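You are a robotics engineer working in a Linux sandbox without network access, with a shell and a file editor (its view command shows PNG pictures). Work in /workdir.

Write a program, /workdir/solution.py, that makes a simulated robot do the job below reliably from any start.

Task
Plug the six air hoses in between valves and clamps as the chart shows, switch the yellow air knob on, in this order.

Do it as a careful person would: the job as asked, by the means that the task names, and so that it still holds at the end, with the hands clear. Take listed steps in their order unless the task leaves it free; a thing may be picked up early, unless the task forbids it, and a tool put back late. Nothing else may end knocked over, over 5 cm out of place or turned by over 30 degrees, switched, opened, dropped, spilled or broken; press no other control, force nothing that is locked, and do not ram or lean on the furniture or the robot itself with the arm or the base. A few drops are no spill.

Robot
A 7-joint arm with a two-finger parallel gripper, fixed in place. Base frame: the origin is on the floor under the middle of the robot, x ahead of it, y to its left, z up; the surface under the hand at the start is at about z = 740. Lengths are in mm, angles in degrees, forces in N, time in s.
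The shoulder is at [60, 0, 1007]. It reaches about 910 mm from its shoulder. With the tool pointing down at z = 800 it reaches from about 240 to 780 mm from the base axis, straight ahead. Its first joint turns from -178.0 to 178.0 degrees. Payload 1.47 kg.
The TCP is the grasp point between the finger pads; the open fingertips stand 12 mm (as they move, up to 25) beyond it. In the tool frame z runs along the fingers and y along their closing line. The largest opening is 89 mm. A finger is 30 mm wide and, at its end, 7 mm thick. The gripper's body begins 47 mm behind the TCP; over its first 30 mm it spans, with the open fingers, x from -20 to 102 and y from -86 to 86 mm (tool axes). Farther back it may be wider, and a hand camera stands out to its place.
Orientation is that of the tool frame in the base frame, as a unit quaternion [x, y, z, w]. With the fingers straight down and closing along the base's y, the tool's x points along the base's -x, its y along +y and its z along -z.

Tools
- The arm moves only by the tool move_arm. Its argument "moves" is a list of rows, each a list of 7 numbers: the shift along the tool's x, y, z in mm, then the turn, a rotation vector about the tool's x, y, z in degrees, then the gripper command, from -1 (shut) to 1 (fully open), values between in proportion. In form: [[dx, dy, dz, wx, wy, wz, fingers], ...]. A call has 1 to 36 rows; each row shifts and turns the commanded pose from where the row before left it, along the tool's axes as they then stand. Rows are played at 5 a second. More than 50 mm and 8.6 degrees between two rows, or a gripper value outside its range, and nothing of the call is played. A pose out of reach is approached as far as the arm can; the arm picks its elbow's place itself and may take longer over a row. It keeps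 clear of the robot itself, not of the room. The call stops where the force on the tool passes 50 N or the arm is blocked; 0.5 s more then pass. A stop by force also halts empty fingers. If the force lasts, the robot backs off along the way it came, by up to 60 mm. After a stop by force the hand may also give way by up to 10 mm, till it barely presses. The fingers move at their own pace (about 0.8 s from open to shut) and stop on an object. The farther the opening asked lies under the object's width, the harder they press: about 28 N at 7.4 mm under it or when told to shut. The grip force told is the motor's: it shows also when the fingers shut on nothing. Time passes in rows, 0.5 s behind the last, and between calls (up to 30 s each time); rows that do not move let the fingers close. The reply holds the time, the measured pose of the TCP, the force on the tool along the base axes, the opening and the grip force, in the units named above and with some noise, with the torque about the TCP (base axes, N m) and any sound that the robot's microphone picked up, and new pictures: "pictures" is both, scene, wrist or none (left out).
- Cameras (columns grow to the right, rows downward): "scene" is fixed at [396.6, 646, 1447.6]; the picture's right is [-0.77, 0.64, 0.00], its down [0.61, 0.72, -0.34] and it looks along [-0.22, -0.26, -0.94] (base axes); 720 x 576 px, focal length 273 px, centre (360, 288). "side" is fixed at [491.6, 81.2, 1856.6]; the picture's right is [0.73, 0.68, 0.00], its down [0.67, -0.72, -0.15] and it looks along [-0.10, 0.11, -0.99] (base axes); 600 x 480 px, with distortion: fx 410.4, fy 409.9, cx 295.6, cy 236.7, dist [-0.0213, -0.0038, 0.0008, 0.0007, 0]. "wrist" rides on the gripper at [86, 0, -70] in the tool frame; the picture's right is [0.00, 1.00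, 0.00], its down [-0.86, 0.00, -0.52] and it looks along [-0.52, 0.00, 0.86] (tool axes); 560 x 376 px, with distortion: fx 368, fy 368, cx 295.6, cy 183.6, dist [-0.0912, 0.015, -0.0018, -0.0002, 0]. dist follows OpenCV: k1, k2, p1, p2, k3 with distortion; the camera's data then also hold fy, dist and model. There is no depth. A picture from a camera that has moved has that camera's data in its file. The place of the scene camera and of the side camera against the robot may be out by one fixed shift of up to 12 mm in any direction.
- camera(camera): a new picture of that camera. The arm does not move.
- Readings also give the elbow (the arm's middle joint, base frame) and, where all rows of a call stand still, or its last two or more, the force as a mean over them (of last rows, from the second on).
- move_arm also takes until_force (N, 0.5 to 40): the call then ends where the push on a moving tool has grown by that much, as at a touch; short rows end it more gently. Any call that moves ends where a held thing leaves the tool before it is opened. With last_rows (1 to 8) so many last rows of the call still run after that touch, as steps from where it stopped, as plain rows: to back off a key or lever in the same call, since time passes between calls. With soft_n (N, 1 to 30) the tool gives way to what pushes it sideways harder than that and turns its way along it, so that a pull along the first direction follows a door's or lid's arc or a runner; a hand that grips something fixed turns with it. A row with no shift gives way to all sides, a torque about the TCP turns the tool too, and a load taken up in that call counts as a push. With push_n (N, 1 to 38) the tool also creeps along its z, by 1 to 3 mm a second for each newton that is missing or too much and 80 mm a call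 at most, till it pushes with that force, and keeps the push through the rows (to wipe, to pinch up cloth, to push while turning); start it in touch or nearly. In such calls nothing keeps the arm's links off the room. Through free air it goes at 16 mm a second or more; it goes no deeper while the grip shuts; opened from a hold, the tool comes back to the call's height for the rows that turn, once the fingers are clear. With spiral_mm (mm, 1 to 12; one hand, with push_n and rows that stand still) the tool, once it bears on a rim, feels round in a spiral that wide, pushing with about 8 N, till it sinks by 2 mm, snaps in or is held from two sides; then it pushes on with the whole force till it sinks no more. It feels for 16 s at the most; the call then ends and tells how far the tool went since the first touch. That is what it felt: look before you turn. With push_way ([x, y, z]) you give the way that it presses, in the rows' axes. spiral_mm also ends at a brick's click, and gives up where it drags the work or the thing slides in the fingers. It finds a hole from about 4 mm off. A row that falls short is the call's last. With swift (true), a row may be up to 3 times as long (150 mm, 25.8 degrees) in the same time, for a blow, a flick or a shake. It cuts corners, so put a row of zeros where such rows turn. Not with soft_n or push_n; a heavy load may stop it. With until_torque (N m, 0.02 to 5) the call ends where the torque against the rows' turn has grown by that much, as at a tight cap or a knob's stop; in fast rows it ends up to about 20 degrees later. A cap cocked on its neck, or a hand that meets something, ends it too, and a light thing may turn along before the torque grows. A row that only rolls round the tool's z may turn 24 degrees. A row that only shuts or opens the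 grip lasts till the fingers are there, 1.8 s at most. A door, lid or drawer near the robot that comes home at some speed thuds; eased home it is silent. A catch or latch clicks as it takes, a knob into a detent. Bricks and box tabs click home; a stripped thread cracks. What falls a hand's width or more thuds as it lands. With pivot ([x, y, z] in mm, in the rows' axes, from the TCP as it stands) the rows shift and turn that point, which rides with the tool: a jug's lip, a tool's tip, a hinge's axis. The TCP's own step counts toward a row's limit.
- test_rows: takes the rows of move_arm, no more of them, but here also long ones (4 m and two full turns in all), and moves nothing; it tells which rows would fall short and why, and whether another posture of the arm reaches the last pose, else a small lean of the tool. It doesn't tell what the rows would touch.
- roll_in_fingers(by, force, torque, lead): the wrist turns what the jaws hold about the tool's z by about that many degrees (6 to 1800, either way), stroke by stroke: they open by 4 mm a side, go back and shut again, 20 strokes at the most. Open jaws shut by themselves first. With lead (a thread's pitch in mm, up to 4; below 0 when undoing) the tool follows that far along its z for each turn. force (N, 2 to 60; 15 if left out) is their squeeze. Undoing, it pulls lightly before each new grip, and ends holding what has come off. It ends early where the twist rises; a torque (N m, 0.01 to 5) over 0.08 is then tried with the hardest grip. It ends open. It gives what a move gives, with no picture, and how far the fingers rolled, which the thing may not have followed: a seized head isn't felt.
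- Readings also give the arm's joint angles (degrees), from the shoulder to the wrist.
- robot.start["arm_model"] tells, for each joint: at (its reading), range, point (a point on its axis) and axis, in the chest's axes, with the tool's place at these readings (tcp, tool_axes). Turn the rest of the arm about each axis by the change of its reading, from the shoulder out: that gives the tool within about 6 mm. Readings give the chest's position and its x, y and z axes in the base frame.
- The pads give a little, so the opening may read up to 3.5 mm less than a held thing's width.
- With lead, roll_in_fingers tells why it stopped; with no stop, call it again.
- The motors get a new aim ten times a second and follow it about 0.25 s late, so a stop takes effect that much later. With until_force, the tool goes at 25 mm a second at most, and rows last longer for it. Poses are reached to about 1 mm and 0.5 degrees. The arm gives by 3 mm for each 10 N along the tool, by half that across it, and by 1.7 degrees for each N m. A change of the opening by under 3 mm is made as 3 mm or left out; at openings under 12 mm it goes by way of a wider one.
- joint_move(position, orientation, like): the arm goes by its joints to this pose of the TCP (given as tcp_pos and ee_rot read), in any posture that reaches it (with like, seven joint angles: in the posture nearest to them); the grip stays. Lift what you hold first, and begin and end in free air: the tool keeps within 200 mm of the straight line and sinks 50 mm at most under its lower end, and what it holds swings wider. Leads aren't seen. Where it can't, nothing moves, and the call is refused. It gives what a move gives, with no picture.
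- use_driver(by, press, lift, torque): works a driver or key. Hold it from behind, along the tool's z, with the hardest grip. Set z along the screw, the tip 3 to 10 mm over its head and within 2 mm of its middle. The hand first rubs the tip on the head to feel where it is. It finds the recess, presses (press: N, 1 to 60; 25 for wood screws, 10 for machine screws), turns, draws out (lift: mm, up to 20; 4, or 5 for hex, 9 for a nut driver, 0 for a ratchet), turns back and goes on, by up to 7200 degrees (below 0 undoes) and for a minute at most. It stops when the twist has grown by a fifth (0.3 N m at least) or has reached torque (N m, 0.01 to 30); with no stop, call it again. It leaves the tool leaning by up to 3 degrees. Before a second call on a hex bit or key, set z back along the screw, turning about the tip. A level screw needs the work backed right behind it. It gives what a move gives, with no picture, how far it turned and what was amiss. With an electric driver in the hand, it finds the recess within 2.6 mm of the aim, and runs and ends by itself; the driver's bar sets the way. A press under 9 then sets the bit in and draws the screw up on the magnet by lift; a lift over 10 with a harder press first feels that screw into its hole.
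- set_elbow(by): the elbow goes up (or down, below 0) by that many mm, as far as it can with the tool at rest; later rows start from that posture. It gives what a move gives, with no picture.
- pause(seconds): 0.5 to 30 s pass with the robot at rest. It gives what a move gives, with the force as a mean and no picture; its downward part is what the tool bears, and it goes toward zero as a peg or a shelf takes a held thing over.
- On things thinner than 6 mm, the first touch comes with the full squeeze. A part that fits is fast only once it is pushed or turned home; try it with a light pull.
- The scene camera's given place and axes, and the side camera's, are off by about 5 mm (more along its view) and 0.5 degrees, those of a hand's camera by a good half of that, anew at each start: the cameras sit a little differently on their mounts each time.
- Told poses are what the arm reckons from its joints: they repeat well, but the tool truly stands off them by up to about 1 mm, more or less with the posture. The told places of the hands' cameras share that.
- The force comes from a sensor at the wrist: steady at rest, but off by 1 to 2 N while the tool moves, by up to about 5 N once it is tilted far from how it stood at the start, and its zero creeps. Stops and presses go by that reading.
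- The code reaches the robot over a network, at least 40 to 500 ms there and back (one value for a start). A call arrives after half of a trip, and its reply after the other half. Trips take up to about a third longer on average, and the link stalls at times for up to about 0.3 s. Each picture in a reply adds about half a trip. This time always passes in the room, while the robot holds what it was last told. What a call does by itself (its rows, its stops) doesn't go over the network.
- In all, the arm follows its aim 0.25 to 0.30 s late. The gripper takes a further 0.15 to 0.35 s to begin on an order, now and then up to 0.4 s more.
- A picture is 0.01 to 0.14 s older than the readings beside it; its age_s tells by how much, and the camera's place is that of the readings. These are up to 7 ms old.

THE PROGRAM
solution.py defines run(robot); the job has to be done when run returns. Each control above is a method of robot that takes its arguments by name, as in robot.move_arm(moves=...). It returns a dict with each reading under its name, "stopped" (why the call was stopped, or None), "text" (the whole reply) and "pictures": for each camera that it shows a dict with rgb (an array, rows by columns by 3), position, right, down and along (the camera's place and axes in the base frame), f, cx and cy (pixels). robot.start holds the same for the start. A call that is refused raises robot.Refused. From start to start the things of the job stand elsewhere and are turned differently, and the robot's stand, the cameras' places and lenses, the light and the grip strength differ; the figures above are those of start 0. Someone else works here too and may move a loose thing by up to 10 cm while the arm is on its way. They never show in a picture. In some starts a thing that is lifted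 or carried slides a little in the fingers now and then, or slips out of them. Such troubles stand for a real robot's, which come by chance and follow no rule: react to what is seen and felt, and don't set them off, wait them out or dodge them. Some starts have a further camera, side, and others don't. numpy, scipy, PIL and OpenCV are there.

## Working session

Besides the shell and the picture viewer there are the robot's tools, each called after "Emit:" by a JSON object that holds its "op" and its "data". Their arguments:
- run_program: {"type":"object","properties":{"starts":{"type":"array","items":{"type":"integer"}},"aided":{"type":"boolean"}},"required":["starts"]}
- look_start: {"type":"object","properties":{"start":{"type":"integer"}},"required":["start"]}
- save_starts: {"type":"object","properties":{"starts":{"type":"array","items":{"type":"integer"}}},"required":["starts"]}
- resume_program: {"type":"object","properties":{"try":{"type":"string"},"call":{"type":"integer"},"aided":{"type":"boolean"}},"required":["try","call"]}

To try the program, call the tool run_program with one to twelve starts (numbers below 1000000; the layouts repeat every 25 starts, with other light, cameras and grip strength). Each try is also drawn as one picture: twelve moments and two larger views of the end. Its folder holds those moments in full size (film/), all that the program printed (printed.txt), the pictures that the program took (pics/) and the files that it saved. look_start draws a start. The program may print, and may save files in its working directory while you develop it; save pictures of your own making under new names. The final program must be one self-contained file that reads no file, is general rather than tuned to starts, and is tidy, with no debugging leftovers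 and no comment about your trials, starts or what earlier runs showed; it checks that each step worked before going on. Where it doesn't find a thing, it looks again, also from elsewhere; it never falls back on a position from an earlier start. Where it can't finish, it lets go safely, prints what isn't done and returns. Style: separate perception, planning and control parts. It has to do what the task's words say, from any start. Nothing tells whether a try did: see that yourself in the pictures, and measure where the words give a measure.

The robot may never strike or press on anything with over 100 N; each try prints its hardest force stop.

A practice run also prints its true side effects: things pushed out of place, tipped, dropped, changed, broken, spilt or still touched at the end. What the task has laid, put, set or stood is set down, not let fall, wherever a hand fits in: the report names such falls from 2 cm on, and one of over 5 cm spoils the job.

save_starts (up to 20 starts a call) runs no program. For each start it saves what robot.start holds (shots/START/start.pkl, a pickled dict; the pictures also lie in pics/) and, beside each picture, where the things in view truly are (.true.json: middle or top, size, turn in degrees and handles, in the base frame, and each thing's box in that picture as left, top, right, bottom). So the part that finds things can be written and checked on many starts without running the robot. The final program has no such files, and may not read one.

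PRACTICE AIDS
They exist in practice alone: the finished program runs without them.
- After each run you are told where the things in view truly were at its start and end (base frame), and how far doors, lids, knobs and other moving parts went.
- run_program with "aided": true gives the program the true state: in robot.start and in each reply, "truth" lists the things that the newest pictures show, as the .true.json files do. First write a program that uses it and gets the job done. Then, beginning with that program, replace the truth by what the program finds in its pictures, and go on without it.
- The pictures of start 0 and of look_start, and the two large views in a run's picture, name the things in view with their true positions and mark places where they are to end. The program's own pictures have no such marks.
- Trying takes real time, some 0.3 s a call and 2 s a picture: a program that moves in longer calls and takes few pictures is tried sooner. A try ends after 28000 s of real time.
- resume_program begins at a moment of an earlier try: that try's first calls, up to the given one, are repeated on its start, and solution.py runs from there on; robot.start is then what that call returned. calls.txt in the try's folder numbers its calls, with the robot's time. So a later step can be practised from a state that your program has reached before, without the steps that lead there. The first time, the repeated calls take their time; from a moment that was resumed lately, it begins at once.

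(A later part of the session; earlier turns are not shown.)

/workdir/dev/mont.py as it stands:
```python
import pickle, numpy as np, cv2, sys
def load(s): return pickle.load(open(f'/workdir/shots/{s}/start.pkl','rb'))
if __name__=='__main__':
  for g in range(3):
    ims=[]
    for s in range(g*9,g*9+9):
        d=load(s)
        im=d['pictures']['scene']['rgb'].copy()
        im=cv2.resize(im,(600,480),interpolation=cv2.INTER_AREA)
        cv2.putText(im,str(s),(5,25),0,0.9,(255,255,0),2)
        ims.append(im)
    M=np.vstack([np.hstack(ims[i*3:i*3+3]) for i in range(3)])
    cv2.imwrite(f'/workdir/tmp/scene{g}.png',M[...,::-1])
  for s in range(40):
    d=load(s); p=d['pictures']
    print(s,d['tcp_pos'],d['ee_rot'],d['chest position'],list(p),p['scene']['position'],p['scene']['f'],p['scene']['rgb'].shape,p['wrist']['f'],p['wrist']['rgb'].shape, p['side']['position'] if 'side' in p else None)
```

```bash
cd /workdir; ls -la . src dev runs tmp 2>/dev/null | head -120; cat src/a_geometry.py
```

```text
.:
total 52
drwxr-xr-x 10 agent agent 4096 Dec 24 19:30 .
drwxr-xr-x 22 root  root  4096 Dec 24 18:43 ..
drwxr-xr-x  2 agent agent 4096 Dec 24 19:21 __pycache__
drwxr-xr-x  2 agent agent 4096 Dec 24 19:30 dev
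drwxr-xr-x  2 agent agent 4096 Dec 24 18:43 pics
drwxr-xr-x  7 agent agent 4096 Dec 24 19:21 runs
drwxr-xr-x 42 agent agent 4096 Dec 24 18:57 shots
-rw-r--r--  1 agent agent 9643 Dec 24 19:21 solution.py
drwxr-xr-x  2 agent agent 4096 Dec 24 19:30 src
drwxr-xr-x  3 agent agent 4096 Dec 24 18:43 start0
drwxr-xr-x  2 agent agent 4096 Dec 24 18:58 tmp

dev:
total 104
drwxr-xr-x  2 agent agent 4096 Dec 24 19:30 .
drwxr-xr-x 10 agent agent 4096 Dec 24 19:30 ..
-rw-r--r--  1 agent agent 3316 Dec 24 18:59 base.py
-rw-r--r--  1 agent agent 1614 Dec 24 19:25 boxes.py
-rw-r--r--  1 agent agent 2376 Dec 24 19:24 calib.py
-rw-r--r--  1 agent agent 3216 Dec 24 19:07 coarse.pkl
-rw-r--r--  1 agent agent 1847 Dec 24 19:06 coarse.py
-rw-r--r--  1 agent agent 1184 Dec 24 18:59 e1.py
-rw-r--r--  1 agent agent 1447 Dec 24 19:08 e2.py
-rw-r--r--  1 agent agent  714 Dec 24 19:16 e3.py
-rw-r--r--  1 agent agent 1322 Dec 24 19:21 e4.py
-rw-r--r--  1 agent agent 2145 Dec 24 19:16 ex.py
-rw-r--r--  1 agent agent 1429 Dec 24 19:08 feas.py
-rw-r--r--  1 agent agent  613 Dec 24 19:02 grid.py
-rw-r--r--  1 agent agent  953 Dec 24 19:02 grip.py
-rw-r--r--  1 agent agent 2856 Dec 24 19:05 kin.py
-rw-r--r--  1 agent agent 2860 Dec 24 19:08 kinl.py
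-rwxr-xr-x  1 agent agent  105 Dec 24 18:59 mk.sh
-rw-r--r--  1 agent agent  804 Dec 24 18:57 mont.py
-rw-r--r--  1 agent agent  414 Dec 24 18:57 mont2.py
-rw-r--r--  1 agent agent  196 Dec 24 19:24 off0.pkl
-rw-r--r--  1 agent agent 1522 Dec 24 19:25 prof.py
-rw-r--r--  1 agent agent 1177 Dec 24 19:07 rect.py
-rw-r--r--  1 agent agent  840 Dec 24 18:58 stats.py
-rw-r--r--  1 agent agent  727 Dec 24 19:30 t1.py
-rw-r--r--  1 agent agent 1549 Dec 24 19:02 tri.py

runs:
total 28
drwxr-xr-x  7 agent agent 4096 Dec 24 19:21 .
drwxr-xr-x 10 agent agent 4096 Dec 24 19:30 ..
drwxr-xr-x  4 agent agent 4096 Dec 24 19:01 003_start0
drwxr-xr-x  4 agent agent 4096 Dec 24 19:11 004_start0
drwxr-xr-x  4 agent agent 4096 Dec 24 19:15 005_start0
drwxr-xr-x  4 agent agent 4096 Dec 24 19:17 006_start0
drwxr-xr-x  4 agent agent 4096 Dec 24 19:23 007_start0

src:
total 20
drwxr-xr-x  2 agent agent  4096 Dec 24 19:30 .
drwxr-xr-x 10 agent agent  4096 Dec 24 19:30 ..
-rw-r--r--  1 agent agent 10173 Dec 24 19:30 a_geometry.py

tmp:
total 23560
drwxr-xr-x  2 agent agent    4096 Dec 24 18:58 .
drwxr-xr-x 10 agent agent    4096 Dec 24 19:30 ..
-rw-r--r--  1 agent agent  839157 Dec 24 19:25 a.png
-rw-r--r--  1 agent agent 3956093 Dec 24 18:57 scene0.png
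-rw-r--r--  1 agent agent 4090797 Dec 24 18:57 scene1.png
-rw-r--r--  1 agent agent 3953938 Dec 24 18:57 scene2.png
-rw-r--r--  1 agent agent 3715602 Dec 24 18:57 side0.png
-rw-r--r--  1 agent agent 3726271 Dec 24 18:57 side1.png
-rw-r--r--  1 agent agent 3822754 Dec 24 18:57 side2.png
"""Plug six air hoses in between valves and clamps as the chart shows, then turn the air on.

Lengths are in mm, angles in degrees, forces in N. The file has five parts: the known shapes of
robot and panel, perception, planning, control, and the job itself.
"""
import itertools
from dataclasses import dataclass

import cv2
import numpy as np
from scipy.optimize import least_squares
from scipy.spatial.transform import Rotation

# =================================================================================================
# Shapes and kinematics
# =================================================================================================

UP = np.array([0.0, 0.0, 1.0])
BENCH_Z = 740.0

# The panel's frame: u runs from the valves to the clamps, v to the left, z is the base frame's.
VALVES = {"1": 48.0, "2": 0.0, "3": -48.0}
CLAMPS = {"A": 112.0, "B": 0.0, "C": -112.0}
PORTS = {(name, colour): np.array([u, v, 791.3])
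         for name, v in VALVES.items() for colour, u in (("red", -70.0), ("blue", -32.0))}
PORTS.update({(name, colour): np.array([u, v, 790.0])
              for name, v in CLAMPS.items() for colour, u in (("red", 103.0), ("blue", 33.0))})
KNOB = np.array([-62.0, -130.0, 806.0])

# Solid parts as (u from, u to, v from, v to, z from, z to).
KNOB_HANDLE = (-82, -42, -150, -110, 770, 807)
PANEL_PARTS = [(-118, 172, -170, 170, 700, 750), (-90, -12, -76, 76, 700, 764),
               (-86, -38, -154, -106, 700, 777), (-68, -56, -106, -76, 700, 768),
               (-70, 260, -188, -170, 700, 751)]
for _v in VALVES.values():
    PANEL_PARTS += [(-89, -13, _v - 20, _v + 20, 700, 791), (-113, -89, _v - 12, _v + 12, 700, 783)]
for _v in CLAMPS.values():
    PANEL_PARTS += [(18, 118, _v - 18, _v + 18, 700, 790), (118, 140, _v - 6, _v + 6, 700, 777),
                    (136, 153, _v - 7, _v + 7, 700, 819), (136, 178, _v - 7, _v + 7, 804, 819)]
BENCH_FRONT = -212.0

# A plug along its axis, from its middle towards its tip: (station, radius).
PLUG_TIP = 23.0
NIPPLE = ((9.0, 3.3), (21.0, 3.3), (23.0, 1.6))
COLLAR = ((1.0, 7.9), (9.0, 7.9))
SLEEVE = ((-23.0, 4.4), (-17.0, 7.0), (1.0, 7.0))
PLUG_WIDTH = 14.4
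SEATED_HEIGHT = 8.0
LYING_Z = BENCH_Z + 8.0
HOSE_RADIUS = 3.0
HOSE_LENGTH = 354.0

FULL_GAP = 88.7
LENS_PLACE = np.array([86.0, 0.0, -70.0])
LENS_AXES = np.array([[0.0, 1.0, 0.0], [-0.856, 0.0, -0.517], [-0.517, 0.0, 0.856]])

SHOULDER = np.array([60.0, 0.0, 1007.0])
LINK_TWIST = np.radians([0, -90, 90, 90, 90, 90, -90])
LINK_A = np.array([0, 0, 0, 52.5, 77.5, 0, 76.0])
LINK_D = np.array([0, 0, 293.0, 0, 342.5, 0, 247.0])
JOINT_SIGN = np.array([1, 1, 1, -1, 1, 1, 1])
JOINT_ZERO = np.array([0, 0, 0, 180, 0, 0, 0])
JOINT_RANGE = np.array([[-175.0, 175], [-116, 118], [-175, 175], [-3, 181], [-175, 175],
                        [-95, 178], [-175, 175]])


def unit(v):
    v = np.asarray(v, float)
    return v / (np.linalg.norm(v, axis=-1, keepdims=True) + 1e-12)


def distance(a, b):
    return np.linalg.norm(np.asarray(a) - b, axis=-1)


def heading(angle):
    return np.array([np.cos(np.radians(angle)), np.sin(np.radians(angle)), 0.0])


def bearing(v):
    return np.degrees(np.arctan2(v[..., 1], v[..., 0]))


def wrapped(angle):
    return (angle + 180.0) % 360.0 - 180.0


def angle_between(a, b):
    return np.degrees(np.arccos(np.clip(np.sum(unit(a) * unit(b), axis=-1), -1, 1)))


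def turn(axis, angle):
    return Rotation.from_rotvec(unit(axis) * np.radians(angle)).as_matrix()


def across(axis):
    """Two unit vectors square to an axis and to each other."""
    first = unit(np.cross(axis, UP if abs(axis[2]) < 0.9 else heading(0)))
    return first, np.cross(axis, first)


@dataclass
class Pose:
    """A place and the axes (columns) of the tool or of the panel, in the base frame."""
    p: np.ndarray
    R: np.ndarray

    def shifted(self, by):
        return Pose(self.p + by, self.R)

    def raised(self, by):
        return self.shifted(by * UP)

    def turned(self, R, about):
        return Pose(about + R @ (self.p - about), R @ self.R)

    def to_world(self, points):
        return np.asarray(points) @ self.R.T + self.p

    def to_local(self, points):
        return (np.asarray(points) - self.p) @ self.R

    def turn_to(self, other):
        return Rotation.from_matrix(other.R @ self.R.T).as_rotvec(degrees=True)

    def towards(self, other, share):
        part = Rotation.from_rotvec(share * self.turn_to(other), degrees=True).as_matrix()
        return Pose(self.p + share * (other.p - self.p), part @ self.R)


@dataclass
class Plug:
    """A plug's middle and its axis, which points to the tip."""
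    centre: np.ndarray
    axis: np.ndarray

    def at(self, station):
        return self.centre + np.multiply.outer(station, self.axis)

    def to_world(self, pose):
        return Plug(pose.to_world(self.centre), pose.R @ self.axis)

    def to_local(self, pose):
        return Plug(pose.to_local(self.centre), self.axis @ pose.R)


def fingertip_z(gap):
    return -30.0 + np.sqrt(55.0 ** 2 - (gap / 2 - 8.85) ** 2)


def finger_boxes(gap):
    """Pad and shank of both fingers as (x from, x to, y from, y to, z from, z to), tool frame."""
    y, z = gap / 2, fingertip_z(gap)
    one = [(-15, 15, y, y + 7, z - 19, z), (-15, 15, y, y + 13, z - 42, z - 19)]
    return one + [(a, b, -d, -c, e, f) for a, b, c, d, e, f in one]


def body_boxes(gap):
    """Knuckles, housing, the block on its back, the camera and its strut, tool frame."""
    y, z = gap / 2, fingertip_z(gap)
    return [(-15, 15, y, y + 28, -62, z - 42), (-15, 15, -y - 28, -y, -62, z - 42),
            (-12, 12, -y - 46, y + 46, -90, -45), (-24, 24, -48, 48, -85, -47),
            (-37, 37, -50, 50, -185, -85), (-59, -30, -22, 22, -127, -85),
            (74, 107, -21, 21, -100, -64), (35, 80, -7, 7, -130, -90)]


def box_distance(points, boxes):
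    """Signed distance of each point to the nearest box."""
    boxes = np.asarray(boxes, float)
    best = np.full(points.shape[:-1], np.inf)
    for low, high in zip(boxes[:, 0::2], boxes[:, 1::2]):
        d = np.maximum(low - points, points - high)
        outside = np.sqrt(np.sum(np.maximum(d, 0) ** 2, axis=-1))
        best = np.minimum(best, outside + np.minimum(d.max(axis=-1), 0))
    return best


def box_points(boxes, spacing):
    """A lattice of points on the faces of boxes."""
    points = []
    for box in boxes:
        ticks = [np.linspace(a, b, int(np.ceil((b - a) / spacing)) + 1)
                 for a, b in zip(box[0::2], box[1::2])]
        lattice = np.stack(np.meshgrid(*ticks), axis=-1).reshape(-1, 3)
        points.append(lattice[box_distance(lattice, [box]) > -1e-6])
    return np.vstack(points)


def link_turn(joint, angle):
    c, s, one = np.cos(angle), np.sin(angle), np.ones_like(angle)
    ct, st = np.cos(LINK_TWIST[joint]), np.sin(LINK_TWIST[joint])
    rows = [c, -s, 0 * one, s * ct, c * ct, -st * one, s * st, c * st, ct * one]
    return np.stack(rows, axis=-1).reshape(np.shape(angle) + (3, 3))


def link_frames(q):
    """Origins and axes of the seven links for joint angles q; the last link is the tool."""
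    q = np.radians(np.asarray(q, float) * JOINT_SIGN + JOINT_ZERO)
    p, R = SHOULDER, np.broadcast_to(np.eye(3), q.shape[:-1] + (3, 3))
    origins, axes = [], []
    for joint in range(7):
        p = p + R[..., 0] * LINK_A[joint]
        R = R @ link_turn(joint, q[..., joint])
        p = p + R[..., 2] * LINK_D[joint]
        origins.append(p)
        axes.append(R)
    return np.stack(origins, axis=-2), np.stack(axes, axis=-3)


def joint_margin(q):
    return np.minimum(q - JOINT_RANGE[:, 0], JOINT_RANGE[:, 1] - q).min(axis=-1)


def inverse_kinematics(pose):
    """Joint angles that reach a pose, for a sweep of the last joint."""
    q7 = np.radians(np.arange(-170.0, 171.0, 2.5))
    R6 = pose.R @ np.swapaxes(link_turn(6, q7), -1, -2)
    wrist = pose.p - pose.R[:, 2] * LINK_D[6] - R6[..., 0] * LINK_A[6]
    shoulder = np.einsum("nji,nj->ni", R6, SHOULDER - wrist)
    upper, fore = np.hypot(LINK_A[3], LINK_D[2]), np.hypot(LINK_A[4], LINK_D[4])
    with np.errstate(invalid="ignore", divide="ignore"):
        bend = np.arccos((upper ** 2 + fore ** 2 - np.sum(shoulder ** 2, 1)) / (2 * upper * fore))
        q4 = bend - np.arctan2(LINK_A[3], LINK_D[2]) - np.arctan2(LINK_A[4], LINK_D[4])
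        radial = -LINK_A[3] * np.cos(q4) - LINK_D[2] * np.sin(q4) - LINK_A[4]
        axial = -LINK_A[3] * np.sin(q4) + LINK_D[2] * np.cos(q4) - LINK_D[4]
        roll = np.arcsin(shoulder[:, 2] / radial)
    found = []
    for q5 in (roll, np.pi - roll):
        q6 = np.arctan2(axial, radial * np.cos(q5)) - np.arctan2(shoulder[:, 1], shoulder[:, 0])
        R3 = R6 @ np.swapaxes(link_turn(3, q4) @ link_turn(4, q5) @ link_turn(5, q6), -1, -2)
        for side in (1, -1):
            q1 = np.arctan2(side * R3[:, 1, 2], side * R3[:, 0, 2])
            q2 = side * np.arccos(np.clip(R3[:, 2, 2], -1, 1))
            q3 = np.arctan2(side * R3[:, 2, 1], -side * R3[:, 2, 0])
            found.append(np.column_stack([q1, q2, q3, q4, q5, q6, q7]))
    q = np.degrees(np.vstack(found))
    q = wrapped((q[np.isfinite(q).all(axis=1)] - JOINT_ZERO) * JOINT_SIGN)
    return q[joint_margin(q) > 5]


def track(q, poses):
    """Follow poses from each of the postures q with the least joint motion.

    Returns the joint angles (pose, posture, joint) and which postures never fell short.
    """
    q, trail = np.array(q, float), []
    kept = np.ones(len(q), bool)
    for pose in poses:
        for _ in range(3):
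            origins, axes = link_frames(q)
            miss = Rotation.from_matrix(pose.R @ np.swapaxes(axes[:, 6], 1, 2)).as_rotvec()
            error = np.hstack([pose.p - origins[:, 6], 200 * miss])
            spin = axes[..., 2] * JOINT_SIGN[:, None]
            jacobian = np.concatenate([np.cross(spin, origins[:, 6:] - origins), 200 * spin], 2)
            normal = np.swapaxes(jacobian, 1, 2) @ jacobian + 25 * np.eye(6)
            q = q + np.degrees(jacobian @ np.linalg.solve(normal, error[..., None]))[..., 0]
        kept &= (np.linalg.norm(error, axis=1) < 2) & (joint_margin(q) > 5)
        trail.append(q)
    return np.array(trail), kept
```

```bash
cd /workdir/dev; cat mk.sh; echo ------; cat base.py; echo ------; cat ex.py; echo ------; cat coarse.py; echo ------; cat calib.py
```

```text
#!/bin/bash
cd /workdir/dev; cat "$@" > /workdir/solution.py; python3 -m py_compile /workdir/solution.py
------
import numpy as np, cv2, pickle, time
from scipy.spatial.transform import Rotation as Rot

UP = np.array([0., 0., 1.])
def unit(v):
    v = np.asarray(v, float); return v / (np.linalg.norm(v) + 1e-12)
def heading(deg):
    a = np.radians(deg); return np.array([np.cos(a), np.sin(a), 0.])
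def tool_frame(z, x_hint):
    z = unit(z); x = unit(x_hint - np.dot(x_hint, z) * z)
    return np.column_stack([x, np.cross(z, x), z])
def lean_frame(az, tilt):
    """fingers point down and by tilt toward heading az; camera on the upper side when tilt<0"""
    h = heading(az); t = np.radians(tilt)
    z = -UP * np.cos(t) + h * np.sin(t)
    x = -h * np.cos(t) - UP * np.sin(t)
    return np.column_stack([x, np.cross(z, x), z])

class Cam:
    def __init__(s, p):
        s.rgb = p.get('rgb'); s.pos = np.array(p['position'], float)
        R = np.array([p['right'], p['down'], p['along']], float)
        u, _, vt = np.linalg.svd(R); s.R = u @ vt
        s.K = np.array([[p['f'], 0, p['cx']], [0, p.get('fy', p['f']), p['cy']], [0, 0, 1.]])
        s.dist = np.array(p.get('dist', np.zeros(5)), float)
    def project(s, P):
        P = np.asarray(P, float); q = (P.reshape(-1, 3) - s.pos) @ s.R.T
        x, y = q[:, 0] / q[:, 2], q[:, 1] / q[:, 2]
        k1, k2, p1, p2, k3 = s.dist; r2 = x * x + y * y
        g = 1 + r2 * (k1 + r2 * (k2 + r2 * k3))
        u = x * g + 2 * p1 * x * y + p2 * (r2 + 2 * x * x); v = y * g + p1 * (r2 + 2 * y * y) + 2 * p2 * x * y
        return np.stack([u * s.K[0, 0] + s.K[0, 2], v * s.K[1, 1] + s.K[1, 2]], -1).reshape(P.shape[:-1] + (2,))
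    def rays(s, uv):
        uv = np.asarray(uv, float); n = cv2.undistortPoints(uv.reshape(-1, 1, 2), s.K, s.dist).reshape(-1, 2)
        d = np.column_stack([n, np.ones(len(n))]) @ s.R
        return (d / np.linalg.norm(d, axis=1, keepdims=True)).reshape(uv.shape[:-1] + (3,))
    def on_plane(s, uv, z):
        d = s.rays(uv); return s.pos + d * ((z - s.pos[2]) / d[..., 2])[..., None]

class Arm:
    def __init__(s, robot):
        s.robot = robot; s.take(robot.start); s.p, s.R = s.mp.copy(), s.mR.copy(); s.grip = 1.0
    def take(s, r):
        s.last = r; s.mp = np.array(r['tcp_pos'], float); s.mR = Rot.from_quat(r['ee_rot']).as_matrix()
    def rows(s, p, R, step=45., turn=8.):
        dp = np.asarray(p, float) - s.p; rv = Rot.from_matrix(s.R.T @ R).as_rotvec()
        n = int(max(1, np.ceil(np.linalg.norm(dp) / step), np.ceil(np.degrees(np.linalg.norm(rv)) / turn)))
        out = []
        for i in range(n):
            Ri = s.R @ Rot.from_rotvec(rv * i / n).as_matrix()
            out.append([*(Ri.T @ dp / n), *np.degrees(rv / n), s.grip])
        return [[float(v) for v in r] for r in out]
    def go(s, p, R=None, step=45., turn=8., pictures='none', **kw):
        R = s.R if R is None else R
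        rows = s.rows(p, R, step, turn)
        for i in range(0, len(rows), 36):
            r = s.robot.move_arm(moves=rows[i:i + 36], pictures=pictures if i + 36 >= len(rows) else 'none', **kw)
            s.take(r)
            if r['stopped']: break
        s.p, s.R = np.array(p, float), R
        if r['stopped']: s.p, s.R = s.mp.copy(), s.mR.copy()
        return r
    def fingers(s, g, pictures='none'):
        s.grip = g; r = s.robot.move_arm(moves=[[0, 0, 0, 0, 0, 0, g]], pictures=pictures); s.take(r); return r
------
T0 = time.time()
class X(Arm):
    def __init__(s, robot, o, yaw):
        super().__init__(robot); s.o = np.array(o, float); s.yaw = yaw; s.log = []
    def W(s, u, v, z): return s.o + u * heading(s.yaw) + v * heading(s.yaw + 90) + z * UP
    def take(s, r):
        super().take(r)
        if hasattr(s, 'log'): s.log.append(r)
    def pick_posture(s, p, R, w=0.25):
        q = inverse(p, R); q = q[clear(q, s.o, s.yaw) > 0]
        m = np.minimum(np.minimum(q - LIMITS[:, 0], LIMITS[:, 1] - q).min(1), 45)
        return q[(m - w * np.linalg.norm(q - s.last['joint angles'], axis=1) + 0.1 * np.minimum(forward(q)[0][:, 3, 2] - 1000, 200)).argmax()]
    def jump(s, p, R, q=None):
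        q = s.pick_posture(p, R) if q is None else q
        r = s.robot.joint_move(position=[float(v) for v in p], orientation=[float(v) for v in Rot.from_matrix(R).as_quat()], like=[float(v) for v in q])
        s.take(r); s.p, s.R = np.array(p, float), R; s.rep('jump %s' % q.round()); return r
    def rep(s, tag=''):
        r = s.last
        extra = {k: v for k, v in r.items() if k not in ('text', 'time_s', 'tcp_pos', 'ee_rot', 'contact_force', 'moment', 'finger_gap', 'grasp_force', 'joint angles', 'elbow', 'chest position', 'chest axes', 'truth', 'pictures', 'arm_model', "joints allow a turn about the tool's z of") and v and not k.startswith('stopped in')}
        if r['stopped']: extra['stopped'] = r['stopped'][:70]
        print(tag, 'real %.0f' % (time.time() - T0), 't', r['time_s'], 'p', r['tcp_pos'], 'F', r['contact_force'], 'gap', r['finger_gap'], r['grasp_force'], 'q', np.round(r['joint angles']).astype(int).tolist(), 'err', (s.mp - s.p).round(1).tolist(), np.degrees(Rot.from_matrix(s.R.T @ s.mR).as_rotvec()).round(1).tolist(), extra)
    def gap(s, mm, pictures='none'): return s.fingers(2 * mm / 88.7 - 1, pictures)
    def snap(s, *cams):
        for c in cams:
            r = s.robot.camera(camera=c); s.log.append(r)
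        return r
    def plugs(s, r=None):
        r = r or s.last
        return [(t['name'][0], t['centre'], t['yaw'], t['tilt']) for t in r.get('truth', []) if 'plug' in t['name'] and t['centre'][2] > 750]
------
from base import *
from mont import load
PORT_Z=791.
PORTS={}
for k,v in zip('123',(48.8,0,-48.8)): PORTS[k,'red']=(-70.5,v); PORTS[k,'blue']=(-32.4,v)
for k,v in zip('ABC',(114,0,-114)): PORTS[k,'red']=(104.2,v); PORTS[k,'blue']=(33.3,v)
def colour_maps(rgb):
    im=rgb.astype(np.float32)+8; r,g,b=np.log(im[...,0]),np.log(im[...,1]),np.log(im[...,2])
    return {'red':np.clip((r-np.maximum(g,b)-0.45)/0.35,0,1),'blue':np.clip((b-r-0.25)/0.4,0,1)*np.clip((b-g-0.1)/0.2,0,1),
            'yellow':np.clip((g-b-0.65)/0.3,0,1)*np.clip((0.55-r+g)/0.2,0,1)}
def find(cams):
    st=4.; xs=np.arange(-100,1000,st); ys=np.arange(-800,900,st); X,Y=np.meshgrid(xs,ys)
    best=[]
    acc={}
    for c in cams:
        P=np.stack([X,Y,0*X+PORT_Z],-1); uv=c.project(P).astype(np.float32)
        q=(P-c.pos)@c.R.T; uv[(q[...,2]<50)|(np.hypot(q[...,0],q[...,1])>2*q[...,2])]=-99
        for k,m in colour_maps(c.rgb).items():
            w=cv2.remap(m,uv[...,0],uv[...,1],cv2.INTER_LINEAR)
            w=cv2.GaussianBlur(w,(0,0),2.0)-cv2.GaussianBlur(w,(0,0),7.0)
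            acc[k]=np.maximum(acc.get(k,-1),w)
    top=(-1,)
    for yaw in np.arange(-180,180,3.):
        S=np.zeros(X.shape,np.float32)
        for col,(u,v) in [(k[1],p) for k,p in PORTS.items()]+[('yellow',(-55,-114))]:
            d=(u*heading(yaw)+v*heading(yaw+90))/st
            S+=np.minimum(cv2.warpAffine(acc[col],np.float32([[1,0,-d[0]],[0,1,-d[1]]]),X.shape[::-1]),0.25)
        i=np.unravel_index(S.argmax(),S.shape)
        if S[i]>top[0]: top=(S[i],X[i],Y[i],yaw)
    return top
if __name__=='__main__':
    L=[];res={}
    for s in range(40):
        d=load(s); cs={k:Cam(p) for k,p in d['pictures'].items()}
        a=find([cs['scene']]); b=find([cs['side']]); print(s,np.round(a,1),np.round(b,1)); res[s]=b if b[0]>a[0] else a
    pickle.dump(res,open('coarse.pkl','wb'))
------
from base import *
from scipy.optimize import least_squares
from coarse import PORTS
def tint(rgb, colour):
    im = np.log(rgb.astype(np.float32) + 10)
    return im[..., 0] - np.maximum(im[..., 1], im[..., 2]) if colour == 'red' else im[..., 2] - im[..., 0]
def ring(cam, P, colour, reach=8):
    st = 0.5; n = int((reach + 17) / st); g = np.arange(-n, n + 1) * st; X, Y = np.meshgrid(g, g)
    uv = cam.project(P + np.stack([X, Y, 0 * X], -1)).astype(np.float32)
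    im = cv2.remap(cam.rgb.astype(np.float32), uv[..., 0], uv[..., 1], cv2.INTER_LINEAR)
    k = 0 if colour == 'red' else 2
    m = im[..., k] - im[..., 2 - k]
    r = np.hypot(X, Y); w = int(16 / st); rr = r[n - w:n + w + 1, n - w:n + w + 1]
    T = ((rr > 6.2) & (rr < 12.4)).astype(np.float32)
    S = cv2.matchTemplate(m, cv2.GaussianBlur(T, (0, 0), 1.2), cv2.TM_CCOEFF_NORMED)
    i, j = np.unravel_index(S.argmax(), S.shape)
    if S[i, j] < 0.9 or min(i, j) < 1 or max(i, j) > len(S) - 2: return None
    sub = lambda a, b, c: 0.5 * (a - c) / (a - 2 * b + c)
    d = (np.array([j + sub(*S[i, j - 1:j + 2]), i + sub(*S[i - 1:i + 2, j])]) - (n - w)) * st
    p = cam.project(P + [d[0], d[1], 0])
    return p, S[i, j]
if __name__=='__main__':
    out=pickle.load(open('/workdir/runs/003_start0/e1.pkl','rb'))
    cams=[Cam(r['pictures']['wrist']) for r in out if 'wrist' in r.get('pictures',{})]
    keys=list(PORTS); o=np.array([506.8,294.3,790.]); P0=np.array([o+PORTS[k][0]*heading(45)+PORTS[k][1]*heading(135) for k in keys])
    obs=[]
    for ci,c in enumerate(cams):
        for k,P in enumerate(P0):
            r=ring(c,P,keys[k][1])
            if r: obs.append((ci,k,r[0]))
    print(len(obs))
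    import copy
    def shifted(c,x):
        c=copy.copy(c); c.pos=c.pos+c.R.T@x[:3]; c.R=Rot.from_rotvec(np.radians(x[3:6])).as_matrix()@c.R; return c
    def f(x):
        P=x[6:].reshape(-1,3); cs=[shifted(c,x) for c in cams]
        return np.concatenate([cs[ci].project(P[k])-uv for ci,k,uv in obs]+[x[:3]/2.5*0.5,x[3:6]/0.3*0.5,(P-P0).ravel()*0.01])
    s=least_squares(f,np.r_[np.zeros(6),P0.ravel()],loss='soft_l1'); print(s.x[:6].round(2),np.std(s.fun[:2*len(obs)]))
    P=s.x[6:].reshape(-1,3)
    for k,p in zip(keys,P): print(k,((p-o)@heading(45)).round(1),((p-o)@heading(135)).round(1),p.round(1),sum(ob[1]==keys.index(k) for ob in obs))
    pickle.dump(s.x[:6],open('off0.pkl','wb'))
```

View /workdir/start0/pics/000_scene.png

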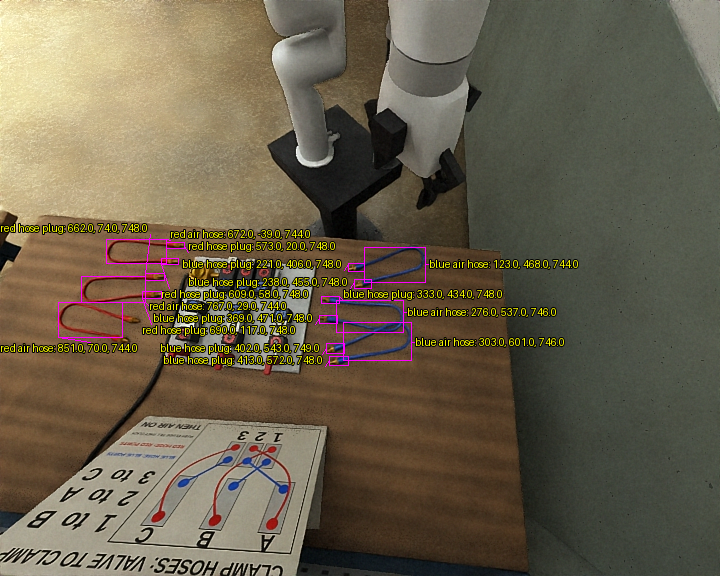

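View /workdir/start0/pics/000_wrist.png

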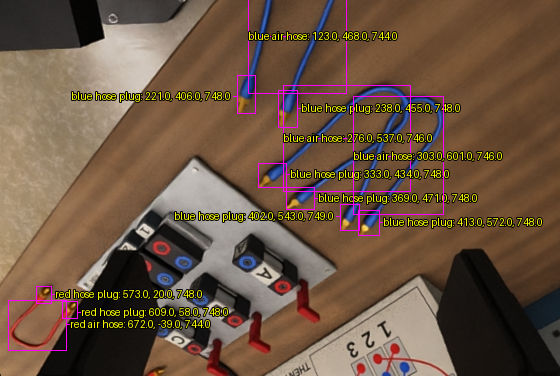

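```bash
cd /workdir; cat solution.py | tail -40; cat dev/e1.py dev/e2.py; ls runs/*/ runs/*/pics; cat dev/grid.py dev/mont.py
```

```text
        q = inverse(p, R); q = q[clear(q, s.o, s.yaw) > 0]
        m = np.minimum(np.minimum(q - LIMITS[:, 0], LIMITS[:, 1] - q).min(1), 45)
        return q[(m - w * np.linalg.norm(q - s.last['joint angles'], axis=1) + 0.1 * np.minimum(forward(q)[0][:, 3, 2] - 1000, 200)).argmax()]
    def jump(s, p, R, q=None):
        q = s.pick_posture(p, R) if q is None else q
        r = s.robot.joint_move(position=[float(v) for v in p], orientation=[float(v) for v in Rot.from_matrix(R).as_quat()], like=[float(v) for v in q])
        s.take(r); s.p, s.R = np.array(p, float), R; s.rep('jump %s' % q.round()); return r
    def rep(s, tag=''):
        r = s.last
        extra = {k: v for k, v in r.items() if k not in ('text', 'time_s', 'tcp_pos', 'ee_rot', 'contact_force', 'moment', 'finger_gap', 'grasp_force', 'joint angles', 'elbow', 'chest position', 'chest axes', 'truth', 'pictures', 'arm_model', "joints allow a turn about the tool's z of") and v and not k.startswith('stopped in')}
        if r['stopped']: extra['stopped'] = r['stopped'][:70]
        print(tag, 'real %.0f' % (time.time() - T0), 't', r['time_s'], 'p', r['tcp_pos'], 'F', r['contact_force'], 'gap', r['finger_gap'], r['grasp_force'], 'q', np.round(r['joint angles']).astype(int).tolist(), 'err', (s.mp - s.p).round(1).tolist(), np.degrees(Rot.from_matrix(s.R.T @ s.mR).as_rotvec()).round(1).tolist(), extra)
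    def gap(s, mm, pictures='none'): return s.fingers(2 * mm / 88.7 - 1, pictures)
    def snap(s, *cams):
        for c in cams:
            r = s.robot.camera(camera=c); s.log.append(r)
        return r
    def plugs(s, r=None):
        r = r or s.last
        return [(t['name'][0], t['centre'], t['yaw'], t['tilt']) for t in r.get('truth', []) if 'plug' in t['name'] and t['centre'][2] > 750]
def run(robot):
    a = X(robot, (497, 283.7, 0), 45); a.grip = 2 * 34 / 88.7 - 1
    try:
        th = 25; R = lean_frame(45 - 90, th); G = np.array([-3., 0, 14]); at = lambda p: p - R @ G
        c = np.array([483., 467, 773]); g = c + 10 * UP
        a.go(at(g) - 70 * heading(-45) + 50 * UP, R, pictures='wrist'); a.rep()
        a.go(at(g) - 30 * heading(-45) + 15 * UP, R); a.rep()
        a.go(at(g), R, step=12, pictures='wrist'); a.rep(); print(a.plugs())
        a.fingers(-1, 'wrist'); a.rep(); print(a.plugs())
        a.go(at(g + 75 * UP), step=30); a.rep()
        R = lean_frame(45 - 60, th); a.go(at(a.W(75, 30, 860)), R, step=30, pictures='both'); a.rep(); print(a.plugs())
        R = lean_frame(45 - 20, th); a.go(at(a.W(-32.4, 0, 845)), R, step=30, pictures='both'); a.rep(); print(a.plugs())
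        a.go(at(a.W(-32.4, 0, 825)), R, step=10, pictures='wrist'); a.rep(); print(a.plugs())
        a.go(at(a.W(-32.4, 0, 795)), R, step=1.5, until_force=27); a.rep('push')
        a.go(a.mp + 5 * UP, step=3); a.rep('pull')
        a.gap(26); a.rep()
        a.go(a.p - 70 * heading(25) + 60 * UP, step=30, pictures='wrist'); a.rep(); print(a.plugs())
        R = lean_frame(45 - 30, 30); a.go(a.W(-170, 130, 960), R, pictures='both'); a.rep()
    finally:
        pickle.dump(a.log, open('log.pkl', 'wb'))
def run(robot):
    a = Arm(robot); out = []
    def rep(r, tag):
        print('---', tag, '\n', r['text'], '\nerr', (a.mp - a.p).round(2), np.degrees(Rot.from_matrix(a.R.T @ a.mR).as_rotvec()).round(2)); out.append(r)
    c = np.array([485., 268, 785]); az = 42
    def camat(cp, R): return cp - R @ np.array([86., 0, -70])
    R = lean_frame(az, -31)
    rep(a.go(camat(c + [0, 0, 330], R), R, pictures='both'), 'top')
    rep(a.go(camat(c + [0, 0, 220], R), R, pictures='wrist'), 'top2')
    rep(a.go(camat(c + [0, 0, 170] - 60 * heading(az), R), R, pictures='wrist'), 'top3')
    rep(a.go(camat(c + [0, 0, 170] + 60 * heading(az), R), R, pictures='wrist'), 'top4')
    R = lean_frame(az, 10)
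    rep(a.go(c + [0, 0, 170], R, pictures='wrist'), 'chart')
    R = lean_frame(az, 0)
    rep(a.go(c + [0, 0, 90] - 60 * heading(az), R, pictures='wrist'), 'low')
    R = lean_frame(az + 90, -31)
    rep(a.go(c + [0, 0, 170], R), 'x')
    rep(a.go(camat(np.array([360., 490, 900]), R), R, pictures='both'), 'plugs')
    rep(a.fingers(-0.6, 'both'), 'f')
    rep(a.fingers(-1, 'both'), 'f')
    r = robot.camera(camera='side'); print(r.keys())
    pickle.dump(out, open('e1.pkl', 'wb'))
def run(robot):
    a = X(robot, (495.5, 283.5, 0), 45)
    try:
        c = np.array([238., 455, 748]); h = -19.3; th = 40
        ax = heading(h); R = lean_frame(h + 180, -(90 - th))
        G = np.array([-10.5, 0, 19.5])
        at = lambda p: p - R @ G
        a.jump(at(c + 150 * UP - 40 * ax), R)
        a.gap(40, 'wrist')
        a.go(at(c + 60 * UP - 20 * ax), pictures='wrist'); a.rep()
        a.gap(28)
        g = c - 11 * ax
        a.go(at(g + 12 * UP), pictures='wrist'); a.rep()
        a.go(at(g - 8 * UP), step=2, until_force=3, pictures='wrist'); a.rep('touch'); print(a.mp + a.mR @ G - g)
        a.go(a.p + 1.0 * UP); a.rep()
        a.fingers(-1, 'wrist'); a.rep('shut'); print(a.plugs())
        a.go(a.p + 40 * UP, step=15, pictures='wrist'); a.rep(); print(a.plugs())
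        a.go(a.p + 110 * UP, step=25, pictures='both'); a.rep()
        R2 = lean_frame(h, th); p = a.p + R @ G; R = R2
        print('axis', R2 @ np.array([np.sin(np.radians(th)), 0, np.cos(np.radians(th))]))
        a.go(at(p), R, pictures='both'); a.rep(); print(a.plugs())
        a.snap('side')
        port = a.W(33.4, 124.2 - 10.2, 0); print(port); port = np.array([449.4, 398.3, 791])
        a.go(at(port + 100 * UP), step=25, pictures='both'); a.rep(); print(a.plugs())
        a.go(at(port + 45 * UP), step=25, pictures='wrist'); a.rep(); print(a.plugs())
        a.snap('side')
    finally:
        pickle.dump(a.log, open('log.pkl', 'wb'))
runs/003_start0/:
calls.txt
e1.pkl
film
film.png
pics
printed.txt
solution.py

runs/003_start0/pics:
000_scene.json
000_scene.png
000_side.json
000_side.png
000_wrist.json
000_wrist.png
001_scene.json
001_scene.png
001_wrist.json
001_wrist.png
002_wrist.json
002_wrist.png
003_wrist.json
003_wrist.png
004_wrist.json
004_wrist.png
006_wrist.json
006_wrist.png
007_wrist.json
007_wrist.png
010_scene.json
010_scene.png
010_wrist.json
010_wrist.png
011_scene.json
011_scene.png
011_wrist.json
011_wrist.png
012_scene.json
012_scene.png
012_wrist.json
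012_wrist.png
013_side.json
013_side.png

runs/004_start0/:
calls.txt
film
film.png
log.pkl
pics
printed.txt
solution.py

runs/004_start0/pics:
000_scene.json
000_scene.png
000_side.json
000_side.png
000_wrist.json
000_wrist.png
003_wrist.json
003_wrist.png
004_wrist.json
004_wrist.png
006_wrist.json
006_wrist.png
008_wrist.json
008_wrist.png
010_wrist.json
010_wrist.png
012_wrist.json
012_wrist.png
013_scene.json
013_scene.png
013_wrist.json
013_wrist.png
014_scene.json
014_scene.png
014_wrist.json
014_wrist.png
015_side.json
015_side.png
016_scene.json
016_scene.png
016_wrist.json
016_wrist.png
017_wrist.json
017_wrist.png
018_side.json
018_side.png

runs/005_start0/:
calls.txt
film
film.png
log.pkl
pics
printed.txt
solution.py

runs/005_start0/pics:
021_side.json
021_side.png
022_wrist.json
022_wrist.png
030_wrist.json
030_wrist.png
033_wrist.json
033_wrist.png
034_scene.json
034_scene.png
034_wrist.json
034_wrist.png

runs/006_start0/:
calls.txt
film
film.png
log.pkl
pics
printed.txt
solution.py

runs/006_start0/pics:
038_wrist.json
038_wrist.png
043_wrist.json
043_wrist.png

runs/007_start0/:
calls.txt
film
film.png
log.pkl
pics
printed.txt
solution.py

runs/007_start0/pics:
045_wrist.json
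045_wrist.png
046_wrist.json
046_wrist.png
048_wrist.json
048_wrist.png
050_wrist.json
050_wrist.png
052_scene.json
052_scene.png
052_wrist.json
052_wrist.png
053_scene.json
053_scene.png
053_wrist.json
053_wrist.png
054_wrist.json
054_wrist.png
059_wrist.json
059_wrist.png
060_scene.json
060_scene.png
060_wrist.json
060_wrist.png
import sys,cv2,numpy as np
# grid.py out cols scale files...
out,cols,sc=sys.argv[1],int(sys.argv[2]),float(sys.argv[3]); ims=[]
for f in sys.argv[4:]:
    im=cv2.imread(f); im=cv2.resize(im,None,fx=sc,fy=sc,interpolation=cv2.INTER_CUBIC if sc>1 else cv2.INTER_AREA)
    cv2.putText(im,f.split('/')[-1][:-4],(3,14),0,0.5,(0,255,255),1); ims.append(im)
h=max(i.shape[0] for i in ims); w=max(i.shape[1] for i in ims)
rows=-(-len(ims)//cols); M=np.zeros((h*rows,w*cols,3),np.uint8)
for k,i in enumerate(ims): M[k//cols*h:k//cols*h+i.shape[0],k%cols*w:k%cols*w+i.shape[1]]=i
cv2.imwrite('/workdir/tmp/'+out+'.png',M)
import pickle, numpy as np, cv2, sys
def load(s): return pickle.load(open(f'/workdir/shots/{s}/start.pkl','rb'))
if __name__=='__main__':
  for g in range(3):
    ims=[]
    for s in range(g*9,g*9+9):
        d=load(s)
        im=d['pictures']['scene']['rgb'].copy()
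        im=cv2.resize(im,(600,480),interpolation=cv2.INTER_AREA)
        cv2.putText(im,str(s),(5,25),0,0.9,(255,255,0),2)
        ims.append(im)
    M=np.vstack([np.hstack(ims[i*3:i*3+3]) for i in range(3)])
    cv2.imwrite(f'/workdir/tmp/scene{g}.png',M[...,::-1])
  for s in range(40):
    d=load(s); p=d['pictures']
    print(s,d['tcp_pos'],d['ee_rot'],d['chest position'],list(p),p['scene']['position'],p['scene']['f'],p['scene']['rgb'].shape,p['wrist']['f'],p['wrist']['rgb'].shape, p['side']['position'] if 'side' in p else None)
```

```bash
cd /workdir/dev; python3 grid.py a 3 1 ../runs/003_start0/pics/00{1,2,6}_wrist.png ../runs/003_start0/pics/010_wrist.png ../runs/004_start0/pics/0{04,10,14,17}_wrist.png ../runs/005_start0/pics/034_wrist.png ../runs/007_start0/pics/0{45,54,60}_wrist.png
```

```text
(no output)
```

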